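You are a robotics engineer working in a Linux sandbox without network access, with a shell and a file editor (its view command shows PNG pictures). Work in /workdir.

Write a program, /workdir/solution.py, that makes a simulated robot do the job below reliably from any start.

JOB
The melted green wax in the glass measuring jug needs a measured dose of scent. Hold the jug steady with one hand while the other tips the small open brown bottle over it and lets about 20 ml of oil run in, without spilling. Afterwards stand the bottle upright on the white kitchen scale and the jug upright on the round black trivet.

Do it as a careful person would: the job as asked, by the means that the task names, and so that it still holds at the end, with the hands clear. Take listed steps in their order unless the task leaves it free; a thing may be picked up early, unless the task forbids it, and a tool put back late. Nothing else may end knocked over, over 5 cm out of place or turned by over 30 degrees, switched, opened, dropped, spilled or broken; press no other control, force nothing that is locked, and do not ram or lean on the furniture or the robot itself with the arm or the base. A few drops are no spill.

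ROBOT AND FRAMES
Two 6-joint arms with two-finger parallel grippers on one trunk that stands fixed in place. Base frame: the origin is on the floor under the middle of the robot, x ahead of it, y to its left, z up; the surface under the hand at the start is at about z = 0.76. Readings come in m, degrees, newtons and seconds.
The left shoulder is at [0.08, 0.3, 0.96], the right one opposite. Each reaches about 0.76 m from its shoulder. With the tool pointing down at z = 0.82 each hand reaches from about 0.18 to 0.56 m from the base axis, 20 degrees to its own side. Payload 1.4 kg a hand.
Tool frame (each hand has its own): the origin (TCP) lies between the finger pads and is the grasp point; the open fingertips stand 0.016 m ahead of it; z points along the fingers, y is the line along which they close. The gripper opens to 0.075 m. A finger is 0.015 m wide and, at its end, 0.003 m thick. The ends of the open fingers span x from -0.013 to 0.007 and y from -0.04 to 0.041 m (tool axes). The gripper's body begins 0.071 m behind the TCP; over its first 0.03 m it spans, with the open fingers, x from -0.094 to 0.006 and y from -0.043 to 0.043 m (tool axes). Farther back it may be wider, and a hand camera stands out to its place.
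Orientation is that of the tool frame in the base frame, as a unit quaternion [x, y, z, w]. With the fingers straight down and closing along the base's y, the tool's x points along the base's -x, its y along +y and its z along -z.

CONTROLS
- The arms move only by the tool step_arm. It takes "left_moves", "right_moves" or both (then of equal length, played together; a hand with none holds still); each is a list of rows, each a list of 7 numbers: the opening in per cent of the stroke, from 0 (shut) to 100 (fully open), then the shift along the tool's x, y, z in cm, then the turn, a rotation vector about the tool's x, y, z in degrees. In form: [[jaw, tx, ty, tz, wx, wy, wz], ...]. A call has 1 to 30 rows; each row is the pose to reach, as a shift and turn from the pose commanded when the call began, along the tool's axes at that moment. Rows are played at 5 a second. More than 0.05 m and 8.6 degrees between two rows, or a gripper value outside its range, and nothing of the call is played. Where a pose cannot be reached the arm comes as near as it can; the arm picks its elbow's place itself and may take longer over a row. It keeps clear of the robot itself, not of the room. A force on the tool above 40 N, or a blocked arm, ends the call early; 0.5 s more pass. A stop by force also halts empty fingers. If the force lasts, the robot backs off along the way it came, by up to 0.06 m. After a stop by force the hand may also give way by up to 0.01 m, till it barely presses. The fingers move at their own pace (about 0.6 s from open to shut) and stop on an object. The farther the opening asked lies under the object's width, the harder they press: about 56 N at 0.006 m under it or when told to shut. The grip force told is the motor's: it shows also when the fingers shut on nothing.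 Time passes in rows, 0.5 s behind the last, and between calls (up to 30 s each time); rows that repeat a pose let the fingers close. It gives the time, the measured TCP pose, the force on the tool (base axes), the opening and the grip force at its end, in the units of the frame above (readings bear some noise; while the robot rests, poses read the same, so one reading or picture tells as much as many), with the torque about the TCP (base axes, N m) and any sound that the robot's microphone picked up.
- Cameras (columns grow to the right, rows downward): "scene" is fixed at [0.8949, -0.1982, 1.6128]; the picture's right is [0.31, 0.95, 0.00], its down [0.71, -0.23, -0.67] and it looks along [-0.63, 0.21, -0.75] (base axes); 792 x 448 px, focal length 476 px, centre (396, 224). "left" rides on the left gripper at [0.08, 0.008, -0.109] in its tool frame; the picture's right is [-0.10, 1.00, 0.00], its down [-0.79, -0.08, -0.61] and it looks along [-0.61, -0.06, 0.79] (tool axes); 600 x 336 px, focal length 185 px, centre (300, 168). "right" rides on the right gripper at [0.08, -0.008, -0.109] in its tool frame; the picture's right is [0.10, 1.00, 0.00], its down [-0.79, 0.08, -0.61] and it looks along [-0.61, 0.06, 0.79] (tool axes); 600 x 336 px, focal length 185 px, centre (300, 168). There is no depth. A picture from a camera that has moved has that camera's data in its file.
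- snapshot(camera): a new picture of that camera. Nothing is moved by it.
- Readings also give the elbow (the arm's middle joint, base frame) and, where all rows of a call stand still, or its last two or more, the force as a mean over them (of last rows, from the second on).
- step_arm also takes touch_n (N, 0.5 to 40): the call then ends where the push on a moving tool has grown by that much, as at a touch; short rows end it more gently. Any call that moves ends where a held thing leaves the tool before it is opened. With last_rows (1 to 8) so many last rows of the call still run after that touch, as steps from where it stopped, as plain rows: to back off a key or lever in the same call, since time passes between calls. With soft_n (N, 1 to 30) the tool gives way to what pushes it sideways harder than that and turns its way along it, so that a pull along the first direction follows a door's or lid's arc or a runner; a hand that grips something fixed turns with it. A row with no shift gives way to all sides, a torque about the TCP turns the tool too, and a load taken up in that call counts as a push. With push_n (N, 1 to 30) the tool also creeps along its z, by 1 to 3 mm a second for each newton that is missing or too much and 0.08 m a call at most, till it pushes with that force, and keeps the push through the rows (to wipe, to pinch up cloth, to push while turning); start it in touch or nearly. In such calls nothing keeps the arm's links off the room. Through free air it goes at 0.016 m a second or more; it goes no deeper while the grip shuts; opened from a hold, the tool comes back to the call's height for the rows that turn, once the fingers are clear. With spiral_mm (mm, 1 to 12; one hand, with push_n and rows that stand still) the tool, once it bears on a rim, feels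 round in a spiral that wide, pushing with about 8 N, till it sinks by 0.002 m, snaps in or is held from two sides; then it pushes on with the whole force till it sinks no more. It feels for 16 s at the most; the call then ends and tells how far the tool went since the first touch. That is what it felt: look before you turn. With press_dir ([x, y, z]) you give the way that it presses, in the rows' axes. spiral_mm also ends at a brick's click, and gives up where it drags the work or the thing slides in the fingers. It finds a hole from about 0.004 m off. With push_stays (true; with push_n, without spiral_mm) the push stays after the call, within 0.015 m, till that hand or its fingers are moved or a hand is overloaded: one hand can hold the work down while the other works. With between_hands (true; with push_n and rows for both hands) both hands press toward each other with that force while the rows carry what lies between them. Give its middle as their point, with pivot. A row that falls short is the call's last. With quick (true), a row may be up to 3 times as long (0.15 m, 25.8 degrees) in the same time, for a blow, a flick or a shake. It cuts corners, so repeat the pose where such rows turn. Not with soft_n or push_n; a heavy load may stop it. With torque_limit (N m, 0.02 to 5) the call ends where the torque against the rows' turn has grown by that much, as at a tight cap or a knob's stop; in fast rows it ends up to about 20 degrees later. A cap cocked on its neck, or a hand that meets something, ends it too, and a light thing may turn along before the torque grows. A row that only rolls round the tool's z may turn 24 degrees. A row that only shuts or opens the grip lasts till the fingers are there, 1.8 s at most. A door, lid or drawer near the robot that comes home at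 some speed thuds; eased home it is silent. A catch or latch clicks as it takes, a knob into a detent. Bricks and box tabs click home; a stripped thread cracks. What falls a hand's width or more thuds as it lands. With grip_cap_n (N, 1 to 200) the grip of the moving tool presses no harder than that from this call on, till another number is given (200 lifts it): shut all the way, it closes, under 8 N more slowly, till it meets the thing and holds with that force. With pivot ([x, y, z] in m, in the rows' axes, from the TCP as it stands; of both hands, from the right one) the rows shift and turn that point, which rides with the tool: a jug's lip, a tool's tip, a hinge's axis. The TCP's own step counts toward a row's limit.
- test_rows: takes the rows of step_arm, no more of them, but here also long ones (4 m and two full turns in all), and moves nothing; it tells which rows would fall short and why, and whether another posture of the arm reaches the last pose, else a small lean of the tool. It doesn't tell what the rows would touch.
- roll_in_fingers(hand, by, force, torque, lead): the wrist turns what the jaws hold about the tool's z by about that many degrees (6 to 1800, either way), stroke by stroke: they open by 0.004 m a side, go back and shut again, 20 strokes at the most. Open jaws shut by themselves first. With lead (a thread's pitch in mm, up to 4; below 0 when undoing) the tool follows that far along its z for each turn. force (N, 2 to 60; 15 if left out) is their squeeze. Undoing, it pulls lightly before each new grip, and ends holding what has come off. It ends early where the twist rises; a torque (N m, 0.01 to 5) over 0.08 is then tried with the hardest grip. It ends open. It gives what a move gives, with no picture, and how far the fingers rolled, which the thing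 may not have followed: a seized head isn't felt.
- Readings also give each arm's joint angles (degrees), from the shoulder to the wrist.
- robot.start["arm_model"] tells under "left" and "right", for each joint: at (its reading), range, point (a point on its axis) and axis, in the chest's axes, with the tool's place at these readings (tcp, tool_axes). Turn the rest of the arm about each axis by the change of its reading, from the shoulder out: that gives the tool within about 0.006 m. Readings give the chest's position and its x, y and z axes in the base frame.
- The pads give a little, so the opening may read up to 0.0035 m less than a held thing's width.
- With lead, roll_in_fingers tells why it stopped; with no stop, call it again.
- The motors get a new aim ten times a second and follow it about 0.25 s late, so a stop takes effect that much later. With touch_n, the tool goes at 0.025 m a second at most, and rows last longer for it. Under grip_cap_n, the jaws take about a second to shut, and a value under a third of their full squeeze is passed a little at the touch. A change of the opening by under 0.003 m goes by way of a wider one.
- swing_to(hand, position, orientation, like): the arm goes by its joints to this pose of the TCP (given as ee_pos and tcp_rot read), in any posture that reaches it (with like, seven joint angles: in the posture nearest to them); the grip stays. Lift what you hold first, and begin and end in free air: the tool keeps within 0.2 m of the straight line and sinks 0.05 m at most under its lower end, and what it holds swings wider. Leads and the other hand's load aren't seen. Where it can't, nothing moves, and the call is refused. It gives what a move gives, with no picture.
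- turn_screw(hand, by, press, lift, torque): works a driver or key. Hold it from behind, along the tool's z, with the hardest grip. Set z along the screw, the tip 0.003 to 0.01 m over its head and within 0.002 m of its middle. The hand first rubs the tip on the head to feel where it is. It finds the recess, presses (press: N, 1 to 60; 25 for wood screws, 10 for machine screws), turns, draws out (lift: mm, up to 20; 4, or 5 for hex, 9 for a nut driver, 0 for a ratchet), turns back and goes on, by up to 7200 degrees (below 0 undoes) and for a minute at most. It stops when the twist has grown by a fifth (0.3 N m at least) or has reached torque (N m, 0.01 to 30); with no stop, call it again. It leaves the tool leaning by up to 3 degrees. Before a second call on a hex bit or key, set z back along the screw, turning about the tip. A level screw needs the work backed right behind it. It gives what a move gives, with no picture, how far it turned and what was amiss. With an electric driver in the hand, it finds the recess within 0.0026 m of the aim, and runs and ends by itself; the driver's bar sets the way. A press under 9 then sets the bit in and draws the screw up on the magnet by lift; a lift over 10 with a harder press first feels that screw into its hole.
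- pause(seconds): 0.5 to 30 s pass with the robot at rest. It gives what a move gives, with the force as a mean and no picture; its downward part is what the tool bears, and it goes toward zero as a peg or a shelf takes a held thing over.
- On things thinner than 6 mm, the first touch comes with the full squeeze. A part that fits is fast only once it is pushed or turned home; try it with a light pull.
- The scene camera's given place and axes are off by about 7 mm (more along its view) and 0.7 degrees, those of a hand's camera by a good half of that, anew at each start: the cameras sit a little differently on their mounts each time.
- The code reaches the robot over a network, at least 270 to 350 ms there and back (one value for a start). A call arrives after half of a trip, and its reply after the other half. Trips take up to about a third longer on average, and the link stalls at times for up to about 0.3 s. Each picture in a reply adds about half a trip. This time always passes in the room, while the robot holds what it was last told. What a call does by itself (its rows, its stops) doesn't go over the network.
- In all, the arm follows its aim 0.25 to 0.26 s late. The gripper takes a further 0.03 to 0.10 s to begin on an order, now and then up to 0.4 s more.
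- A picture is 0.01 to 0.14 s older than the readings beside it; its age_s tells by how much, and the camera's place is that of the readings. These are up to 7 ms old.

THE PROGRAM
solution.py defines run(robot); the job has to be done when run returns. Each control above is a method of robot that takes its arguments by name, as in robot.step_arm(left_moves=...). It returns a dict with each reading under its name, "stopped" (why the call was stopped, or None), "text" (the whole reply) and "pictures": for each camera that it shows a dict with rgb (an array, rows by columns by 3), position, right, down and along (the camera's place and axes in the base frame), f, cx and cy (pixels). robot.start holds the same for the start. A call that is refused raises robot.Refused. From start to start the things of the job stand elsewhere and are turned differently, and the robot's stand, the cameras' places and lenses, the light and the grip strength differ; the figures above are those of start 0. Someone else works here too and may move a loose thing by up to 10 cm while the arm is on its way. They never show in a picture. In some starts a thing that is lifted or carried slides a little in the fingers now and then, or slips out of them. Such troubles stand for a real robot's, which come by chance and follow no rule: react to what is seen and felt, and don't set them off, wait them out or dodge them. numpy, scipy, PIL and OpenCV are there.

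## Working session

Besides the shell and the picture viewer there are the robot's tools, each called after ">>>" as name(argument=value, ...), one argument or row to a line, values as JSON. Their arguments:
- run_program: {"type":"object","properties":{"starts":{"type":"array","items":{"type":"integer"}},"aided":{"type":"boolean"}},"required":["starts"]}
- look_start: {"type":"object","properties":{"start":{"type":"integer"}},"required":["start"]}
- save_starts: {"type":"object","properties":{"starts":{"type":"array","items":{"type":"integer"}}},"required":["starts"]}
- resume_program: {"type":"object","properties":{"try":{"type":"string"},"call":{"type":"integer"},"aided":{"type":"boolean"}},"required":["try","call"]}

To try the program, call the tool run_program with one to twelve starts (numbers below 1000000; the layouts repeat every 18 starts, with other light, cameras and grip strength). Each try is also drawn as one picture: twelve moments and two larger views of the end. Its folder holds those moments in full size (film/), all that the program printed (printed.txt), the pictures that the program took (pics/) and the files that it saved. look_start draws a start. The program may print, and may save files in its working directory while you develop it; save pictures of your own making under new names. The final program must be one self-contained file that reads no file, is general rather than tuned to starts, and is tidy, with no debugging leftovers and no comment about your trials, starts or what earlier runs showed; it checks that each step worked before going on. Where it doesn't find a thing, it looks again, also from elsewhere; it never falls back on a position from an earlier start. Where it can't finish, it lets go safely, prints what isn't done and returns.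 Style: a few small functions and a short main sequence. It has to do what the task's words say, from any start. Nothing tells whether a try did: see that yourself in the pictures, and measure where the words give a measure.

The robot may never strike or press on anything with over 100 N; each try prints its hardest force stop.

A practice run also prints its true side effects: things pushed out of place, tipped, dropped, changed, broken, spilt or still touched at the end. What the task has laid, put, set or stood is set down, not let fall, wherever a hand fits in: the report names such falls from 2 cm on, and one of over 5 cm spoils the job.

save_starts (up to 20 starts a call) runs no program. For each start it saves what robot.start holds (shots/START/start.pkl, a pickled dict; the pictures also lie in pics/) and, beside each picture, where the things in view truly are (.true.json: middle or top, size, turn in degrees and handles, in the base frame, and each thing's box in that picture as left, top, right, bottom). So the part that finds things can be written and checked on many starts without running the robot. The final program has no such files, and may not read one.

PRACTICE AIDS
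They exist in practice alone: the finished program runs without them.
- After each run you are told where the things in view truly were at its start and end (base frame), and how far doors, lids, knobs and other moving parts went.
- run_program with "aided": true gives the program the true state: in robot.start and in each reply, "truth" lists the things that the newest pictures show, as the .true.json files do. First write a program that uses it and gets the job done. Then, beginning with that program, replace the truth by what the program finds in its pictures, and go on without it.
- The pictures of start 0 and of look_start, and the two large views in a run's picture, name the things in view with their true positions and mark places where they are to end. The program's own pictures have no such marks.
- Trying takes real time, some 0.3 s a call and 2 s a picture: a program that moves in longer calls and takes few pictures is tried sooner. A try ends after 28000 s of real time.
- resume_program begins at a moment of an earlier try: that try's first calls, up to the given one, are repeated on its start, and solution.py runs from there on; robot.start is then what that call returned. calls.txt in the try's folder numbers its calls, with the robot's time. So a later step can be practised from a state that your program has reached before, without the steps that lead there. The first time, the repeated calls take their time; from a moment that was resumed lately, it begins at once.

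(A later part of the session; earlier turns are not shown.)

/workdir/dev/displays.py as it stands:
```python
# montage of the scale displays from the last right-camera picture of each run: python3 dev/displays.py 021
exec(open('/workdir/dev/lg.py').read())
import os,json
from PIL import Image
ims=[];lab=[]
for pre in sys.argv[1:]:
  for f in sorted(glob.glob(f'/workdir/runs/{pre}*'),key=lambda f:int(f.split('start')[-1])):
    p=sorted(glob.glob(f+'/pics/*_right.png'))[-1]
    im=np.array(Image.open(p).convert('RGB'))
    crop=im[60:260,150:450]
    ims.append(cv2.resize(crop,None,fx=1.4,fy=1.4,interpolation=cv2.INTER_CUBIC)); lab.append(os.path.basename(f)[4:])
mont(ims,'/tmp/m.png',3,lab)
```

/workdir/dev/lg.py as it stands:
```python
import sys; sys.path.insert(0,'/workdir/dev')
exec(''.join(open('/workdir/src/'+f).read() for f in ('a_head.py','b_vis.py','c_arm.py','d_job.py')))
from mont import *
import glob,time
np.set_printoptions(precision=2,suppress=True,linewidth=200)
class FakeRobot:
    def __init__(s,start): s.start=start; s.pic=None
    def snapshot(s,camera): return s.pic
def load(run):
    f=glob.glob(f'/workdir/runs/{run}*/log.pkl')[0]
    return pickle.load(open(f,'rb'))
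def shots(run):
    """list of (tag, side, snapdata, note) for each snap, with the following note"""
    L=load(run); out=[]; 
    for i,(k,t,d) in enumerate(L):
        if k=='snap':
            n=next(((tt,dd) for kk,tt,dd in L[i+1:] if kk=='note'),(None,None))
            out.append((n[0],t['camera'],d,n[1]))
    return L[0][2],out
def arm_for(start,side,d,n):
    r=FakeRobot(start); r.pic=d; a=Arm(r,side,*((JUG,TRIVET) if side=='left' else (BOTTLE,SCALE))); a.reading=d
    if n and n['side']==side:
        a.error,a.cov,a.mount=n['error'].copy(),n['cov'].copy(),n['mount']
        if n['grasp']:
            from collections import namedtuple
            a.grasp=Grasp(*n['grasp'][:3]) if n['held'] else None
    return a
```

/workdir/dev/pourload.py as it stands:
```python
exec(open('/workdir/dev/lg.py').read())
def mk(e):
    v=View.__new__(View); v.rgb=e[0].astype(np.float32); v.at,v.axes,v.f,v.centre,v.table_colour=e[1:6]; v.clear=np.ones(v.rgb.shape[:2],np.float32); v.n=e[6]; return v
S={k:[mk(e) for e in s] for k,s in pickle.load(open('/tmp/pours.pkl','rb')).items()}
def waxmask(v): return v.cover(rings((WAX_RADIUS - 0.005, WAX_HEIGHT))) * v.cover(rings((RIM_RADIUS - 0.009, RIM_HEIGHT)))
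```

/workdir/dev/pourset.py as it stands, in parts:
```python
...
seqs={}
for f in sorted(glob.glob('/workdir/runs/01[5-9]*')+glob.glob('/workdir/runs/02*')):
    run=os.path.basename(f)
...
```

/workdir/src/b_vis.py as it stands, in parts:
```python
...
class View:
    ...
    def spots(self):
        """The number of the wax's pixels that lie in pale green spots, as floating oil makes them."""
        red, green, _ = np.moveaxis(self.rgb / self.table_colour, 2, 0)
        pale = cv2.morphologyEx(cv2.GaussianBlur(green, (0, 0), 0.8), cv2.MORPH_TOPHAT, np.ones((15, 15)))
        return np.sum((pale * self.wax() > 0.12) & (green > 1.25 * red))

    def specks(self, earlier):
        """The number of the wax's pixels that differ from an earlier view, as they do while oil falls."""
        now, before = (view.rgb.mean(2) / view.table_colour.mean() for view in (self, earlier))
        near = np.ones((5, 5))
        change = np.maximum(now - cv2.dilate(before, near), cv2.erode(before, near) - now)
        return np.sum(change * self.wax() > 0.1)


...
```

>>> run_program(
  starts=[1035,1036,1037,1038,1039,1040,1041,1042,1043],
)

```text
start 1035: the program ran to its end; ended at 374 s after 291 calls; force stops 0; side effects: none; picture: runs/026_start1035/film.png
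truly, at the start (base frame, m): glass measuring jug middle [0.473, 0.207, 0.809], turned -54.0 degrees; fragrance oil bottle middle [0.528, 0.076, 0.816], turned 5.0 degrees; kitchen scale pan top [0.498, -0.2, 0.778], turned -90.0 degrees; trivet top [0.384, 0.005, 0.778], turned 94.0 degrees; kitchen scale tare button middle [0.394, -0.255, 0.779], slid to -0.0 (shut 0.0, open 0.002); lid middle [0.43, -0.35, 0.768], turned -90.0 degrees; kitchen scale middle [0.48, -0.2, 0.769], turned -90.0 degrees; candle lighter middle [0.345, -0.57, 0.774], turned -90.0 degrees; lighter button middle [0.345, -0.543, 0.79], slid to -0.0 (shut 0.0, open 0.004); sponge middle [0.425, -0.58, 0.776]; trivet middle [0.384, 0.005, 0.769], turned 94.0 degrees; spoon rest middle [0.675, -0.37, 0.774], turned -6.0 degrees; craft stick middle [0.67, 0.535, 0.761], turned -92.0 degrees; silicone spatula middle [0.69, -0.525, 0.764], turned -90.0 degrees; craft stick middle [0.682, 0.524, 0.761], turned -91.0 degrees; candle wick middle [0.668, 0.034, 0.828]
truly, at the end (base frame, m): glass measuring jug middle [0.392, 0.016, 0.827], turned -106.0 degrees; fragrance oil bottle middle [0.488, -0.205, 0.834], turned -27.0 degrees; kitchen scale pan top [0.498, -0.2, 0.778], turned -90.0 degrees; kitchen scale tare button middle [0.394, -0.255, 0.779], slid to -0.0 (shut 0.0, open 0.002); kitchen scale middle [0.48, -0.2, 0.769], turned -90.0 degrees; trivet middle [0.384, 0.005, 0.769], turned 94.0 degrees; lid middle [0.43, -0.35, 0.768], turned -90.0 degrees; candle lighter middle [0.345, -0.57, 0.774], turned -90.0 degrees; lighter button middle [0.345, -0.543, 0.79], slid to -0.0 (shut 0.0, open 0.004); candle wick middle [0.668, 0.034, 0.828]; spoon rest middle [0.675, -0.37, 0.774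], turned -6.0 degrees; sponge middle [0.425, -0.58, 0.776]; wicked paper cup middle [0.696, 0.042, 0.804], turned -50.0 degrees; candle wick middle [0.748, 0.106, 0.836]; wicked paper cup middle [0.737, 0.134, 0.804], turned -10.0 degrees; wicked paper cup middle [0.767, -0.049, 0.804], turned -65.0 degrees
truly, parts that move: kitchen scale tare button slides from 0 (shut) to 2 (open) mm: -0 at the start, -0 to -0 on the way, -0 at the end; lighter button slides from 0 (shut) to 4 (open) mm: -0 at the start, -0 to -0 on the way, -0 at the end

start 1036: the program ran to its end; ended at 445 s after 339 calls; force stops 0; side effects: none; picture: runs/026_start1036/film.png
truly, at the start (base frame, m): glass measuring jug middle [0.411, 0.253, 0.809], turned -142.0 degrees; fragrance oil bottle middle [0.468, 0.027, 0.816], turned 125.0 degrees; kitchen scale pan top [0.448, -0.25, 0.778], turned -90.0 degrees; trivet top [0.345, 0.02, 0.778], turned -90.0 degrees; kitchen scale tare button middle [0.344, -0.305, 0.779], slid to -0.0 (shut 0.0, open 0.002); kitchen scale middle [0.43, -0.25, 0.769], turned -90.0 degrees; lid middle [0.38, -0.4, 0.768], turned -90.0 degrees; spoon rest middle [0.625, -0.42, 0.774], turned -6.0 degrees; trivet middle [0.345, 0.02, 0.769], turned -90.0 degrees; candle lighter middle [0.295, -0.62, 0.774], turned -90.0 degrees; craft stick middle [0.62, 0.485, 0.761], turned -92.0 degrees; craft stick middle [0.632, 0.474, 0.761], turned -91.0 degrees; lighter button middle [0.295, -0.593, 0.79], slid to -0.0 (shut 0.0, open 0.004); craft stick middle [0.662, 0.469, 0.761], turned -88.0 degrees; craft stick middle [0.647, 0.491, 0.761], turned -90.0 degrees; sponge middle [0.375, -0.63, 0.776]
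truly, at the end (base frame, m): glass measuring jug middle [0.355, 0.039, 0.827], turned -108.0 degrees; fragrance oil bottle middle [0.439, -0.254, 0.834], turned 90.0 degrees; kitchen scale pan top [0.448, -0.25, 0.778], turned -90.0 degrees; trivet top [0.345, 0.02, 0.778], turned -90.0 degrees; kitchen scale tare button middle [0.344, -0.305, 0.779], slid to -0.0 (shut 0.0, open 0.002); kitchen scale middle [0.43, -0.25, 0.769], turned -90.0 degrees; trivet middle [0.345, 0.02, 0.769], turned -90.0 degrees; lid middle [0.38, -0.4, 0.768], turned -90.0 degrees; candle lighter middle [0.295, -0.62, 0.774], turned -90.0 degrees; candle wick middle [0.618, -0.016, 0.828]; lighter button middle [0.295, -0.593, 0.79], slid to -0.0 (shut 0.0, open 0.004); spoon rest middle [0.625, -0.42, 0.774], turned -6.0 degrees; wicked paper cup middle [0.646, -0.008, 0.804], turned -50.0 degrees; sponge middle [0.375, -0.63, 0.776]; wicked paper cup middle [0.687, 0.084, 0.804], turned -10.0 degrees; wicked paper cup middle [0.717, -0.099, 0.804], turned -65.0 degrees
truly, parts that move: kitchen scale tare button slides from 0 (shut) to 2 (open) mm: -0 at the start, -0 to -0 on the way, -0 at the end; lighter button slides from 0 (shut) to 4 (open) mm: -0 at the start, -0 to -0 on the way, -0 at the end
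Trouble: the jug slipped in the fingers

start 1037: the program ran to its end; ended at 326 s after 250 calls; force stops 0; side effects: none; picture: runs/026_start1037/film.png
truly, at the start (base frame, m): glass measuring jug middle [0.453, 0.213, 0.809], turned -81.0 degrees; fragrance oil bottle middle [0.424, -0.11, 0.816], turned -116.0 degrees; kitchen scale pan top [0.498, -0.25, 0.778], turned -90.0 degrees; trivet top [0.461, 0.021, 0.778], turned -6.0 degrees; kitchen scale tare button middle [0.394, -0.305, 0.779], slid to -0.0 (shut 0.0, open 0.002); kitchen scale middle [0.48, -0.25, 0.769], turned -90.0 degrees; lid middle [0.43, -0.4, 0.768], turned -90.0 degrees; candle lighter middle [0.345, -0.62, 0.774], turned -90.0 degrees; lighter button middle [0.345, -0.593, 0.79], slid to -0.0 (shut 0.0, open 0.004); trivet middle [0.461, 0.021, 0.769], turned -6.0 degrees; spoon rest middle [0.675, -0.42, 0.774], turned -6.0 degrees; sponge middle [0.425, -0.63, 0.776]; craft stick middle [0.67, 0.485, 0.761], turned -92.0 degrees; craft stick middle [0.682, 0.474, 0.761], turned -91.0 degrees; craft stick middle [0.697, 0.491, 0.761], turned -90.0 degrees; craft stick middle [0.712, 0.469, 0.761], turned -88.0 degrees
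truly, at the end (base frame, m): glass measuring jug middle [0.473, 0.035, 0.827], turned -100.0 degrees; fragrance oil bottle middle [0.496, -0.249, 0.834], turned -136.0 degrees; kitchen scale pan top [0.498, -0.25, 0.778], turned -90.0 degrees; trivet top [0.461, 0.021, 0.778], turned -6.0 degrees; kitchen scale tare button middle [0.394, -0.305, 0.779], slid to -0.0 (shut 0.0, open 0.002); kitchen scale middle [0.48, -0.25, 0.769], turned -90.0 degrees; trivet middle [0.461, 0.021, 0.769], turned -6.0 degrees; lid middle [0.43, -0.4, 0.768], turned -90.0 degrees; candle wick middle [0.668, -0.016, 0.828]; candle lighter middle [0.345, -0.62, 0.774], turned -90.0 degrees; wicked paper cup middle [0.696, -0.008, 0.804], turned -50.0 degrees; lighter button middle [0.345, -0.593, 0.79], slid to -0.0 (shut 0.0, open 0.004); spoon rest middle [0.675, -0.42, 0.774], turned -6.0 degrees; wicked paper cup middle [0.737, 0.084, 0.804], turned -10.0 degrees; sponge middle [0.425, -0.63, 0.776]; polka dot tray middle [0.753, 0.021, 0.78], turned -112.0 degrees
truly, parts that move: kitchen scale tare button slides from 0 (shut) to 2 (open) mm: -0 at the start, -0 to -0 on the way, -0 at the end; lighter button slides from 0 (shut) to 4 (open) mm: -0 at the start, -0 to -0 on the way, -0 at the end

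start 1038: the program ran to its end; ended at 436 s after 335 calls; force stops 0; side effects: none; picture: runs/026_start1038/film.png
truly, at the start (base frame, m): glass measuring jug middle [0.526, 0.315, 0.809], turned -148.0 degrees; fragrance oil bottle middle [0.537, 0.007, 0.816], turned -148.0 degrees; kitchen scale pan top [0.498, -0.25, 0.778], turned -90.0 degrees; trivet top [0.375, -0.026, 0.778], turned 77.0 degrees; kitchen scale tare button middle [0.394, -0.305, 0.779], slid to -0.0 (shut 0.0, open 0.002); kitchen scale middle [0.48, -0.25, 0.769], turned -90.0 degrees; lid middle [0.43, -0.4, 0.768], turned -90.0 degrees; spoon middle [0.42, 0.67, 0.769], turned 5.0 degrees; candle lighter middle [0.345, -0.62, 0.774], turned -90.0 degrees; trivet middle [0.375, -0.026, 0.769], turned 77.0 degrees; lighter button middle [0.345, -0.593, 0.79], slid to -0.0 (shut 0.0, open 0.004); spoon rest middle [0.675, -0.42, 0.774], turned -6.0 degrees; sponge middle [0.425, -0.63, 0.776]; craft stick middle [0.67, 0.485, 0.761], turned -92.0 degrees; candle wick middle [0.668, -0.016, 0.828]; craft stick middle [0.682, 0.474, 0.761], turned -91.0 degrees
truly, at the end (base frame, m): glass measuring jug middle [0.396, -0.011, 0.827], turned -108.0 degrees; fragrance oil bottle middle [0.488, -0.252, 0.834], turned 175.0 degrees; kitchen scale pan top [0.498, -0.25, 0.778], turned -90.0 degrees; trivet top [0.375, -0.026, 0.778], turned 77.0 degrees; kitchen scale tare button middle [0.394, -0.305, 0.779], slid to -0.0 (shut 0.0, open 0.002); kitchen scale middle [0.48, -0.25, 0.769], turned -90.0 degrees; trivet middle [0.375, -0.026, 0.769], turned 77.0 degrees; lid middle [0.43, -0.4, 0.768], turned -90.0 degrees; candle lighter middle [0.345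, -0.62, 0.774], turned -90.0 degrees; lighter button middle [0.345, -0.593, 0.79], slid to -0.0 (shut 0.0, open 0.004); candle wick middle [0.668, -0.016, 0.828]; spoon rest middle [0.675, -0.42, 0.774], turned -6.0 degrees; wicked paper cup middle [0.696, -0.008, 0.804], turned -50.0 degrees; sponge middle [0.425, -0.63, 0.776]; candle wick middle [0.748, 0.056, 0.836]; wicked paper cup middle [0.767, -0.099, 0.804], turned -65.0 degrees
truly, parts that move: kitchen scale tare button slides from 0 (shut) to 2 (open) mm: -0 at the start, -0 to -0 on the way, -0 at the end; lighter button slides from 0 (shut) to 4 (open) mm: -0 at the start, -0 to -0 on the way, -0 at the end

start 1039: the program ran to its end; ended at 344 s after 261 calls; force stops 0; side effects: none; picture: runs/026_start1039/film.png
truly, at the start (base frame, m): glass measuring jug middle [0.494, 0.182, 0.809], turned 175.0 degrees; fragrance oil bottle middle [0.517, -0.036, 0.816], turned -29.0 degrees; kitchen scale pan top [0.498, -0.2, 0.778], turned -90.0 degrees; trivet top [0.379, 0.03, 0.778], turned 6.0 degrees; kitchen scale tare button middle [0.394, -0.255, 0.779], slid to -0.0 (shut 0.0, open 0.002); lid middle [0.43, -0.35, 0.768], turned -90.0 degrees; kitchen scale middle [0.48, -0.2, 0.769], turned -90.0 degrees; candle lighter middle [0.345, -0.57, 0.774], turned -90.0 degrees; lighter button middle [0.345, -0.543, 0.79], slid to -0.0 (shut 0.0, open 0.004); trivet middle [0.379, 0.03, 0.769], turned 6.0 degrees; sponge middle [0.425, -0.58, 0.776]; spoon rest middle [0.675, -0.37, 0.774], turned -6.0 degrees; craft stick middle [0.67, 0.535, 0.761], turned -92.0 degrees; silicone spatula middle [0.69, -0.525, 0.764], turned -90.0 degrees; craft stick middle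 [0.682, 0.524, 0.761], turned -91.0 degrees; candle wick middle [0.668, 0.034, 0.828]
truly, at the end (base frame, m): glass measuring jug middle [0.391, 0.051, 0.827], turned -103.0 degrees; fragrance oil bottle middle [0.494, -0.203, 0.834], turned -42.0 degrees; kitchen scale pan top [0.498, -0.2, 0.778], turned -90.0 degrees; trivet top [0.379, 0.03, 0.778], turned 6.0 degrees; kitchen scale tare button middle [0.394, -0.255, 0.779], slid to -0.0 (shut 0.0, open 0.002); kitchen scale middle [0.48, -0.2, 0.769], turned -90.0 degrees; trivet middle [0.379, 0.03, 0.769], turned 6.0 degrees; lid middle [0.43, -0.35, 0.768], turned -90.0 degrees; candle lighter middle [0.345, -0.57, 0.774], turned -90.0 degrees; lighter button middle [0.345, -0.543, 0.79], slid to -0.0 (shut 0.0, open 0.004); spoon rest middle [0.675, -0.37, 0.774], turned -6.0 degrees; sponge middle [0.425, -0.58, 0.776]; candle wick middle [0.668, 0.034, 0.828]; wicked paper cup middle [0.696, 0.042, 0.804], turned -50.0 degrees; wicked paper cup middle [0.767, -0.049, 0.804], turned -65.0 degrees
truly, parts that move: kitchen scale tare button slides from 0 (shut) to 2 (open) mm: -0 at the start, -0 to -0 on the way, -0 at the end; lighter button slides from 0 (shut) to 4 (open) mm: -0 at the start, -0 to -0 on the way, -0 at the end

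start 1040: the program ran to its end; ended at 357 s after 278 calls; force stops 0; side effects: none; picture: runs/026_start1040/film.png
truly, at the start (base frame, m): glass measuring jug middle [0.433, 0.244, 0.809], turned 174.0 degrees; fragrance oil bottle middle [0.45, -0.123, 0.816], turned -161.0 degrees; kitchen scale pan top [0.498, -0.25, 0.778], turned -90.0 degrees; trivet top [0.457, 0.019, 0.778], turned 150.0 degrees; kitchen scale tare button middle [0.394, -0.305, 0.779], slid to -0.0 (shut 0.0, open 0.002); kitchen scale middle [0.48, -0.25, 0.769], turned -90.0 degrees; lid middle [0.43, -0.4, 0.768], turned -90.0 degrees; candle lighter middle [0.345, -0.62, 0.774], turned -90.0 degrees; lighter button middle [0.345, -0.593, 0.79], slid to -0.0 (shut 0.0, open 0.004); trivet middle [0.457, 0.019, 0.769], turned 150.0 degrees; spoon rest middle [0.675, -0.42, 0.774], turned -6.0 degrees; sponge middle [0.425, -0.63, 0.776]; craft stick middle [0.67, 0.485, 0.761], turned -92.0 degrees; craft stick middle [0.682, 0.474, 0.761], turned -91.0 degrees; craft stick middle [0.697, 0.491, 0.761], turned -90.0 degrees; craft stick middle [0.712, 0.469, 0.761], turned -88.0 degrees
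truly, at the end (base frame, m): glass measuring jug middle [0.458, 0.031, 0.827], turned -99.0 degrees; fragrance oil bottle middle [0.492, -0.25, 0.834], turned 174.0 degrees; kitchen scale pan top [0.498, -0.25, 0.778], turned -90.0 degrees; kitchen scale tare button middle [0.394, -0.305, 0.779], slid to -0.0 (shut 0.0, open 0.002); trivet middle [0.457, 0.019, 0.769], turned 150.0 degrees; kitchen scale middle [0.48, -0.25, 0.769], turned -90.0 degrees; lid middle [0.43, -0.4, 0.768], turned -90.0 degrees; candle wick middle [0.668, -0.016, 0.828]; candle lighter middle [0.345, -0.62, 0.774], turned -90.0 degrees; lighter button middle [0.345, -0.593, 0.79], slid to -0.0 (shut 0.0, open 0.004); wicked paper cup middle [0.696, -0.008, 0.804], turned -50.0 degrees; spoon rest middle [0.675, -0.42, 0.774], turned -6.0 degrees; candle wick middle [0.748, 0.056, 0.836]; wicked paper cup middle [0.737, 0.084, 0.804], turned -10.0 degrees; sponge middle [0.425, -0.63, 0.776]; polka dot tray middle [0.753, 0.021, 0.78], turned -112.0 degrees
truly, parts that move: kitchen scale tare button slides from 0 (shut) to 2 (open) mm: -0 at the start, -0 to -0 on the way, -0 at the end; lighter button slides from 0 (shut) to 4 (open) mm: -0 at the start, -0 to -0 on the way, -0 at the end

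start 1041: the program ran to its end; ended at 413 s after 316 calls; force stops 0; side effects: none; picture: runs/026_start1041/film.png
truly, at the start (base frame, m): glass measuring jug middle [0.483, 0.333, 0.809], turned -132.0 degrees; fragrance oil bottle middle [0.531, -0.067, 0.816], turned 122.0 degrees; kitchen scale pan top [0.498, -0.2, 0.778], turned -90.0 degrees; trivet top [0.383, 0.05, 0.778], turned -177.0 degrees; kitchen scale tare button middle [0.394, -0.255, 0.779], slid to -0.0 (shut 0.0, open 0.002); lid middle [0.43, -0.35, 0.768], turned -90.0 degrees; kitchen scale middle [0.48, -0.2, 0.769], turned -90.0 degrees; spoon middle [0.42, 0.72, 0.769], turned 5.0 degrees; candle lighter middle [0.345, -0.57, 0.774], turned -90.0 degrees; lighter button middle [0.345, -0.543, 0.79], slid to -0.0 (shut 0.0, open 0.004); sponge middle [0.425, -0.58, 0.776]; spoon rest middle [0.675, -0.37, 0.774], turned -6.0 degrees; trivet middle [0.383, 0.05, 0.769], turned -177.0 degrees; silicone spatula middle [0.69, -0.525, 0.764], turned -90.0 degrees; craft stick middle [0.67, 0.535, 0.761], turned -92.0 degrees; craft stick middle [0.682, 0.524, 0.761], turned -91.0 degrees
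truly, at the end (base frame, m): glass measuring jug middle [0.393, 0.064, 0.827], turned -100.0 degrees; fragrance oil bottle middle [0.496, -0.2, 0.834], turned 115.0 degrees; kitchen scale pan top [0.498, -0.2, 0.778], turned -90.0 degrees; trivet top [0.383, 0.05, 0.778], turned -177.0 degrees; kitchen scale tare button middle [0.394, -0.255, 0.779], slid to -0.0 (shut 0.0, open 0.002); kitchen scale middle [0.48, -0.2, 0.769], turned -90.0 degrees; trivet middle [0.383, 0.05, 0.769], turned -177.0 degrees; lid middle [0.43, -0.35, 0.768], turned -90.0 degrees; candle lighter middle [0.345, -0.57, 0.774], turned -90.0 degrees; lighter button middle [0.345, -0.543, 0.79], slid to -0.0 (shut 0.0, open 0.004); spoon rest middle [0.675, -0.37, 0.774], turned -6.0 degrees; sponge middle [0.425, -0.58, 0.776]; candle wick middle [0.668, 0.034, 0.828]; wicked paper cup middle [0.696, 0.042, 0.804], turned -50.0 degrees; wicked paper cup middle [0.767, -0.049, 0.804], turned -65.0 degrees
truly, parts that move: kitchen scale tare button slides from 0 (shut) to 2 (open) mm: -0 at the start, -0 to -0 on the way, -0 at the end; lighter button slides from 0 (shut) to 4 (open) mm: -0 at the start, -0 to -0 on the way, -0 at the end
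Trouble: the bottle slipped in the fingers

start 1042: the program ran to its end; ended at 595 s after 447 calls; force stops 0; side effects: none; picture: runs/026_start1042/film.png
truly, at the start (base frame, m): glass measuring jug middle [0.428, 0.231, 0.809], turned 129.0 degrees; fragrance oil bottle middle [0.524, 0.013, 0.816], turned 104.0 degrees; kitchen scale pan top [0.498, -0.25, 0.778], turned -90.0 degrees; trivet top [0.376, 0.025, 0.778], turned 170.0 degrees; kitchen scale tare button middle [0.394, -0.305, 0.779], slid to -0.0 (shut 0.0, open 0.002); kitchen scale middle [0.48, -0.25, 0.769], turned -90.0 degrees; lid middle [0.43, -0.4, 0.768], turned -90.0 degrees; trivet middle [0.376, 0.025, 0.769], turned 170.0 degrees; candle lighter middle [0.345, -0.62, 0.774], turned -90.0 degrees; lighter button middle [0.345, -0.593, 0.79], slid to -0.0 (shut 0.0, open 0.004); spoon rest middle [0.675, -0.42, 0.774], turned -6.0 degrees; sponge middle [0.425, -0.63, 0.776]; craft stick middle [0.67, 0.485, 0.761], turned -92.0 degrees; craft stick middle [0.682, 0.474, 0.761], turned -91.0 degrees; craft stick middle [0.697, 0.491, 0.761], turned -90.0 degrees; craft stick middle [0.712, 0.469, 0.761], turned -88.0 degrees
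truly, at the end (base frame, m): glass measuring jug middle [0.389, 0.024, 0.827], turned -103.0 degrees; fragrance oil bottle middle [0.492, -0.248, 0.834], turned 82.0 degrees; kitchen scale pan top [0.498, -0.25, 0.778], turned -90.0 degrees; trivet top [0.376, 0.025, 0.778], turned 170.0 degrees; kitchen scale tare button middle [0.394, -0.305, 0.779], slid to -0.0 (shut 0.0, open 0.002); kitchen scale middle [0.48, -0.25, 0.769], turned -90.0 degrees; trivet middle [0.376, 0.025, 0.769], turned 170.0 degrees; lid middle [0.43, -0.4, 0.768], turned -90.0 degrees; candle lighter middle [0.345, -0.62, 0.774], turned -90.0 degrees; lighter button middle [0.345, -0.593, 0.79], slid to -0.0 (shut 0.0, open 0.004); candle wick middle [0.668, -0.016, 0.828]; spoon rest middle [0.675, -0.42, 0.774], turned -6.0 degrees; sponge middle [0.425, -0.63, 0.776]; wicked paper cup middle [0.696, -0.008, 0.804], turned -50.0 degrees; wicked paper cup middle [0.767, -0.099, 0.804], turned -65.0 degrees; wicked paper cup middle [0.737, 0.084, 0.804], turned -10.0 degrees
truly, parts that move: kitchen scale tare button slides from 0 (shut) to 2 (open) mm: -0 at the start, -0 to -0 on the way, -0 at the end; lighter button slides from 0 (shut) to 4 (open) mm: -0 at the start, -0 to -0 on the way, -0 at the end
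Trouble: the bottle slipped in the fingers
Trouble: the bottle slipped in the fingers
Trouble: the bottle slipped in the fingers
Trouble: the bottle slipped in the fingers

start 1043: the program ran to its end; ended at 380 s after 289 calls; force stops 0; side effects: none; picture: runs/026_start1043/film.png
truly, at the start (base frame, m): glass measuring jug middle [0.451, 0.247, 0.809], turned 138.0 degrees; fragrance oil bottle middle [0.451, -0.112, 0.816], turned -55.0 degrees; kitchen scale pan top [0.548, -0.25, 0.778], turned -90.0 degrees; trivet top [0.519, 0.068, 0.778], turned -94.0 degrees; kitchen scale tare button middle [0.444, -0.305, 0.779], slid to -0.0 (shut 0.0, open 0.002); lid middle [0.48, -0.4, 0.768], turned -90.0 degrees; kitchen scale middle [0.53, -0.25, 0.769], turned -90.0 degrees; trivet middle [0.519, 0.068, 0.769], turned -94.0 degrees; candle lighter middle [0.395, -0.62, 0.774], turned -90.0 degrees; lighter button middle [0.395, -0.593, 0.79], slid to -0.0 (shut 0.0, open 0.004); sponge middle [0.475, -0.63, 0.776]; spoon rest middle [0.725, -0.42, 0.774], turned -6.0 degrees; craft stick middle [0.72, 0.485, 0.761], turned -92.0 degrees; craft stick middle [0.732, 0.474, 0.761], turned -91.0 degrees; spoon middle [0.47, 0.67, 0.769], turned 5.0 degrees; craft stick middle [0.747, 0.491, 0.761], turned -90.0 degrees
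truly, at the end (base frame, m): glass measuring jug middle [0.52, 0.089, 0.827], turned -91.0 degrees; fragrance oil bottle middle [0.548, -0.248, 0.834], turned -74.0 degrees; kitchen scale pan top [0.548, -0.25, 0.778], turned -90.0 degrees; trivet top [0.519, 0.068, 0.778], turned -93.0 degrees; kitchen scale tare button middle [0.444, -0.305, 0.779], slid to -0.0 (shut 0.0, open 0.002); kitchen scale middle [0.53, -0.25, 0.769], turned -90.0 degrees; trivet middle [0.519, 0.068, 0.769], turned -93.0 degrees; lid middle [0.48, -0.4, 0.768], turned -90.0 degrees; candle wick middle [0.718, -0.016, 0.828]; candle lighter middle [0.395, -0.62, 0.774], turned -90.0 degrees; lighter button middle [0.395, -0.593, 0.79], slid to -0.0 (shut 0.0, open 0.004); wicked paper cup middle [0.746, -0.008, 0.804], turned -50.0 degrees; spoon rest middle [0.725, -0.42, 0.774], turned -6.0 degrees; wicked paper cup middle [0.787, 0.084, 0.804], turned -10.0 degrees; sponge middle [0.475, -0.63, 0.776]; polka dot tray middle [0.803, 0.021, 0.78], turned -112.0 degrees
truly, parts that move: kitchen scale tare button slides from 0 (shut) to 2 (open) mm: -0 at the start, -0 to -0 on the way, -0 at the end; lighter button slides from 0 (shut) to 4 (open) mm: -0 at the start, -0 to -0 on the way, -0 at the end
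```

```bash
cd /workdir; python3 dev/displays.py 026; cp /tmp/m.png dev/displays_026.png; for d in runs/026*; do cmp $d/solution.py solution.py; done; cmp solution.py dev/solution_v4.py && echo same
```

```text
same
```

View /workdir/dev/displays_026.png

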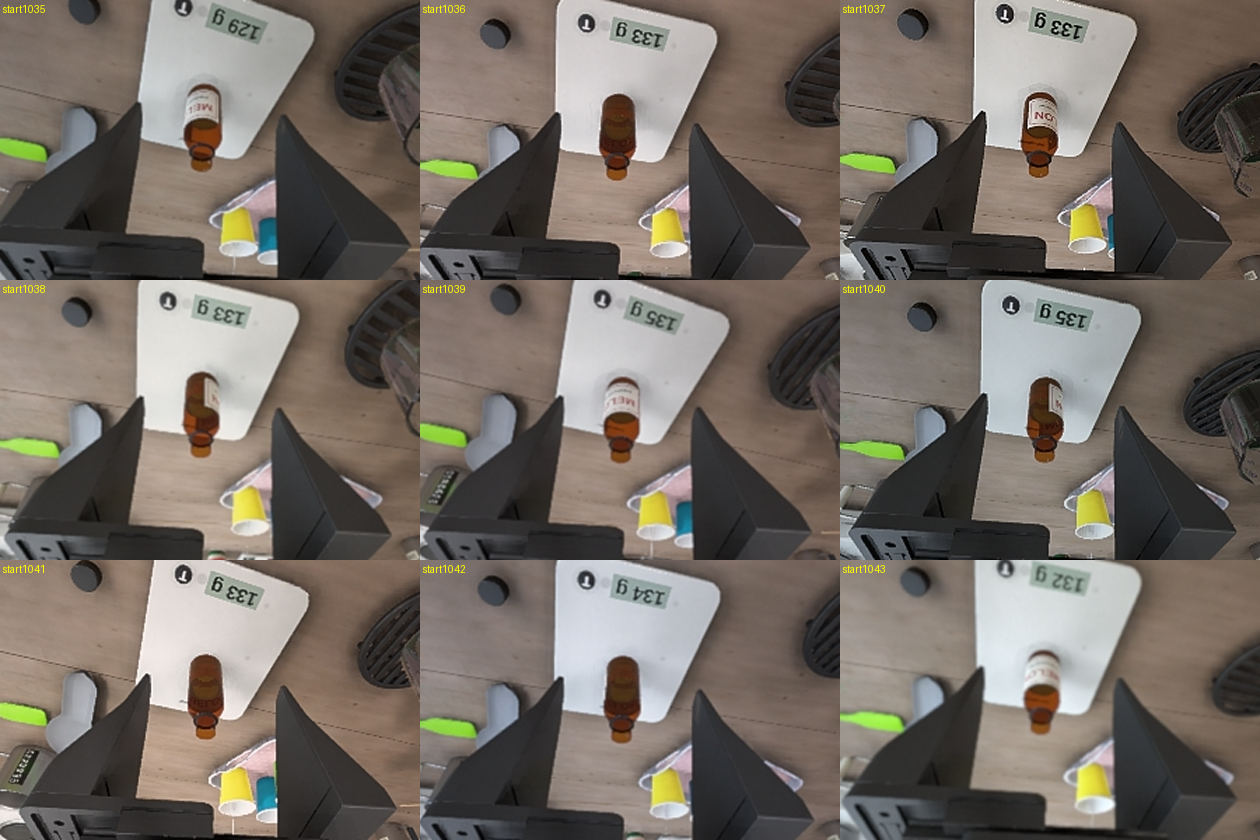

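```bash
cd /workdir; sed -i "s#for f in sorted(glob.glob('/workdir/runs/01\[5-9\]\*')+glob.glob('/workdir/runs/02\*')):#for f in sorted(glob.glob('/workdir/runs/'+sys.argv[1]+'*')):#" dev/pourset.py; cp /tmp/pours.pkl /tmp/pours_old.pkl 2>/dev/null; python3 dev/pourset.py 026; python3 - <<'EOF'
exec(open('/workdir/dev/pourload.py').read())
for k,s in S.items():
    print(k[4:],' '.join('%d:%d/%d'%(b.n,b.specks(a),b.spots()) for a,b in zip(s,s[1:]) if b.specks(a) or b.spots()))
EOF
ls runs/026_start1035/pics/*.png | sed 's/.*\///; s/.png//' | tr '\n' ' ' | cut -c900-1900
```

```text
start1035_196 231:289/334 234:35/480 238:32/308 241:47/343 244:45/327 247:44/330 250:64/340
start1036_220 268:516/557 271:0/562 274:0/562 278:39/420 281:57/418 284:4/432 287:0/426 290:37/427
start1037_142 184:457/484 188:0/473 191:51/476 194:200/717 197:3/517 201:796/465 204:1429/519
start1038_208 265:144/172 269:27/190 272:73/193 275:39/183 278:39/229 281:102/219 284:94/204 288:46/196
start1039_174 210:397/427 213:13/440 216:27/462 220:130/420 223:83/459 226:280/492
start1040_165 214:247/291 217:0/292 221:0/298 224:48/301 227:191/310 230:174/313 233:20/301 237:45/353
start1041_193 251:360/415 254:0/412 257:30/332 260:15/314 264:26/333 267:11/307 270:67/319 273:61/331
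start1042_339 379:328/397 382:1/398 386:42/282 389:132/302 392:126/360 395:15/323 398:21/330 401:12/326
start1043_179 215:507/512 218:6/495 221:28/537 224:73/556 228:88/492 231:135/648 234:69/490
8_left 231_left 234_left 238_left 241_left 244_left 247_left 250_left 255_scene 258_right 259_scene 262_right 263_scene 266_right 267_scene 270_right 271_scene 274_right 275_scene 285_right 286_scene 287_left 288_scene 291_left 292_scene 306_left 309_left 
```

```bash
cd /workdir && cmp solution.py dev/solution_v4.py && echo identical && python3 -c "import ast;ast.parse(open('solution.py').read());print('parses')" && wc solution.py && grep -nE "open\(|truth|pickle|np\.load|imwrite|\.save\(" solution.py; ls
```

```text
identical
parses
  903  5581 45910 solution.py
dev
pics
runs
shots
solution.py
src
start0
```

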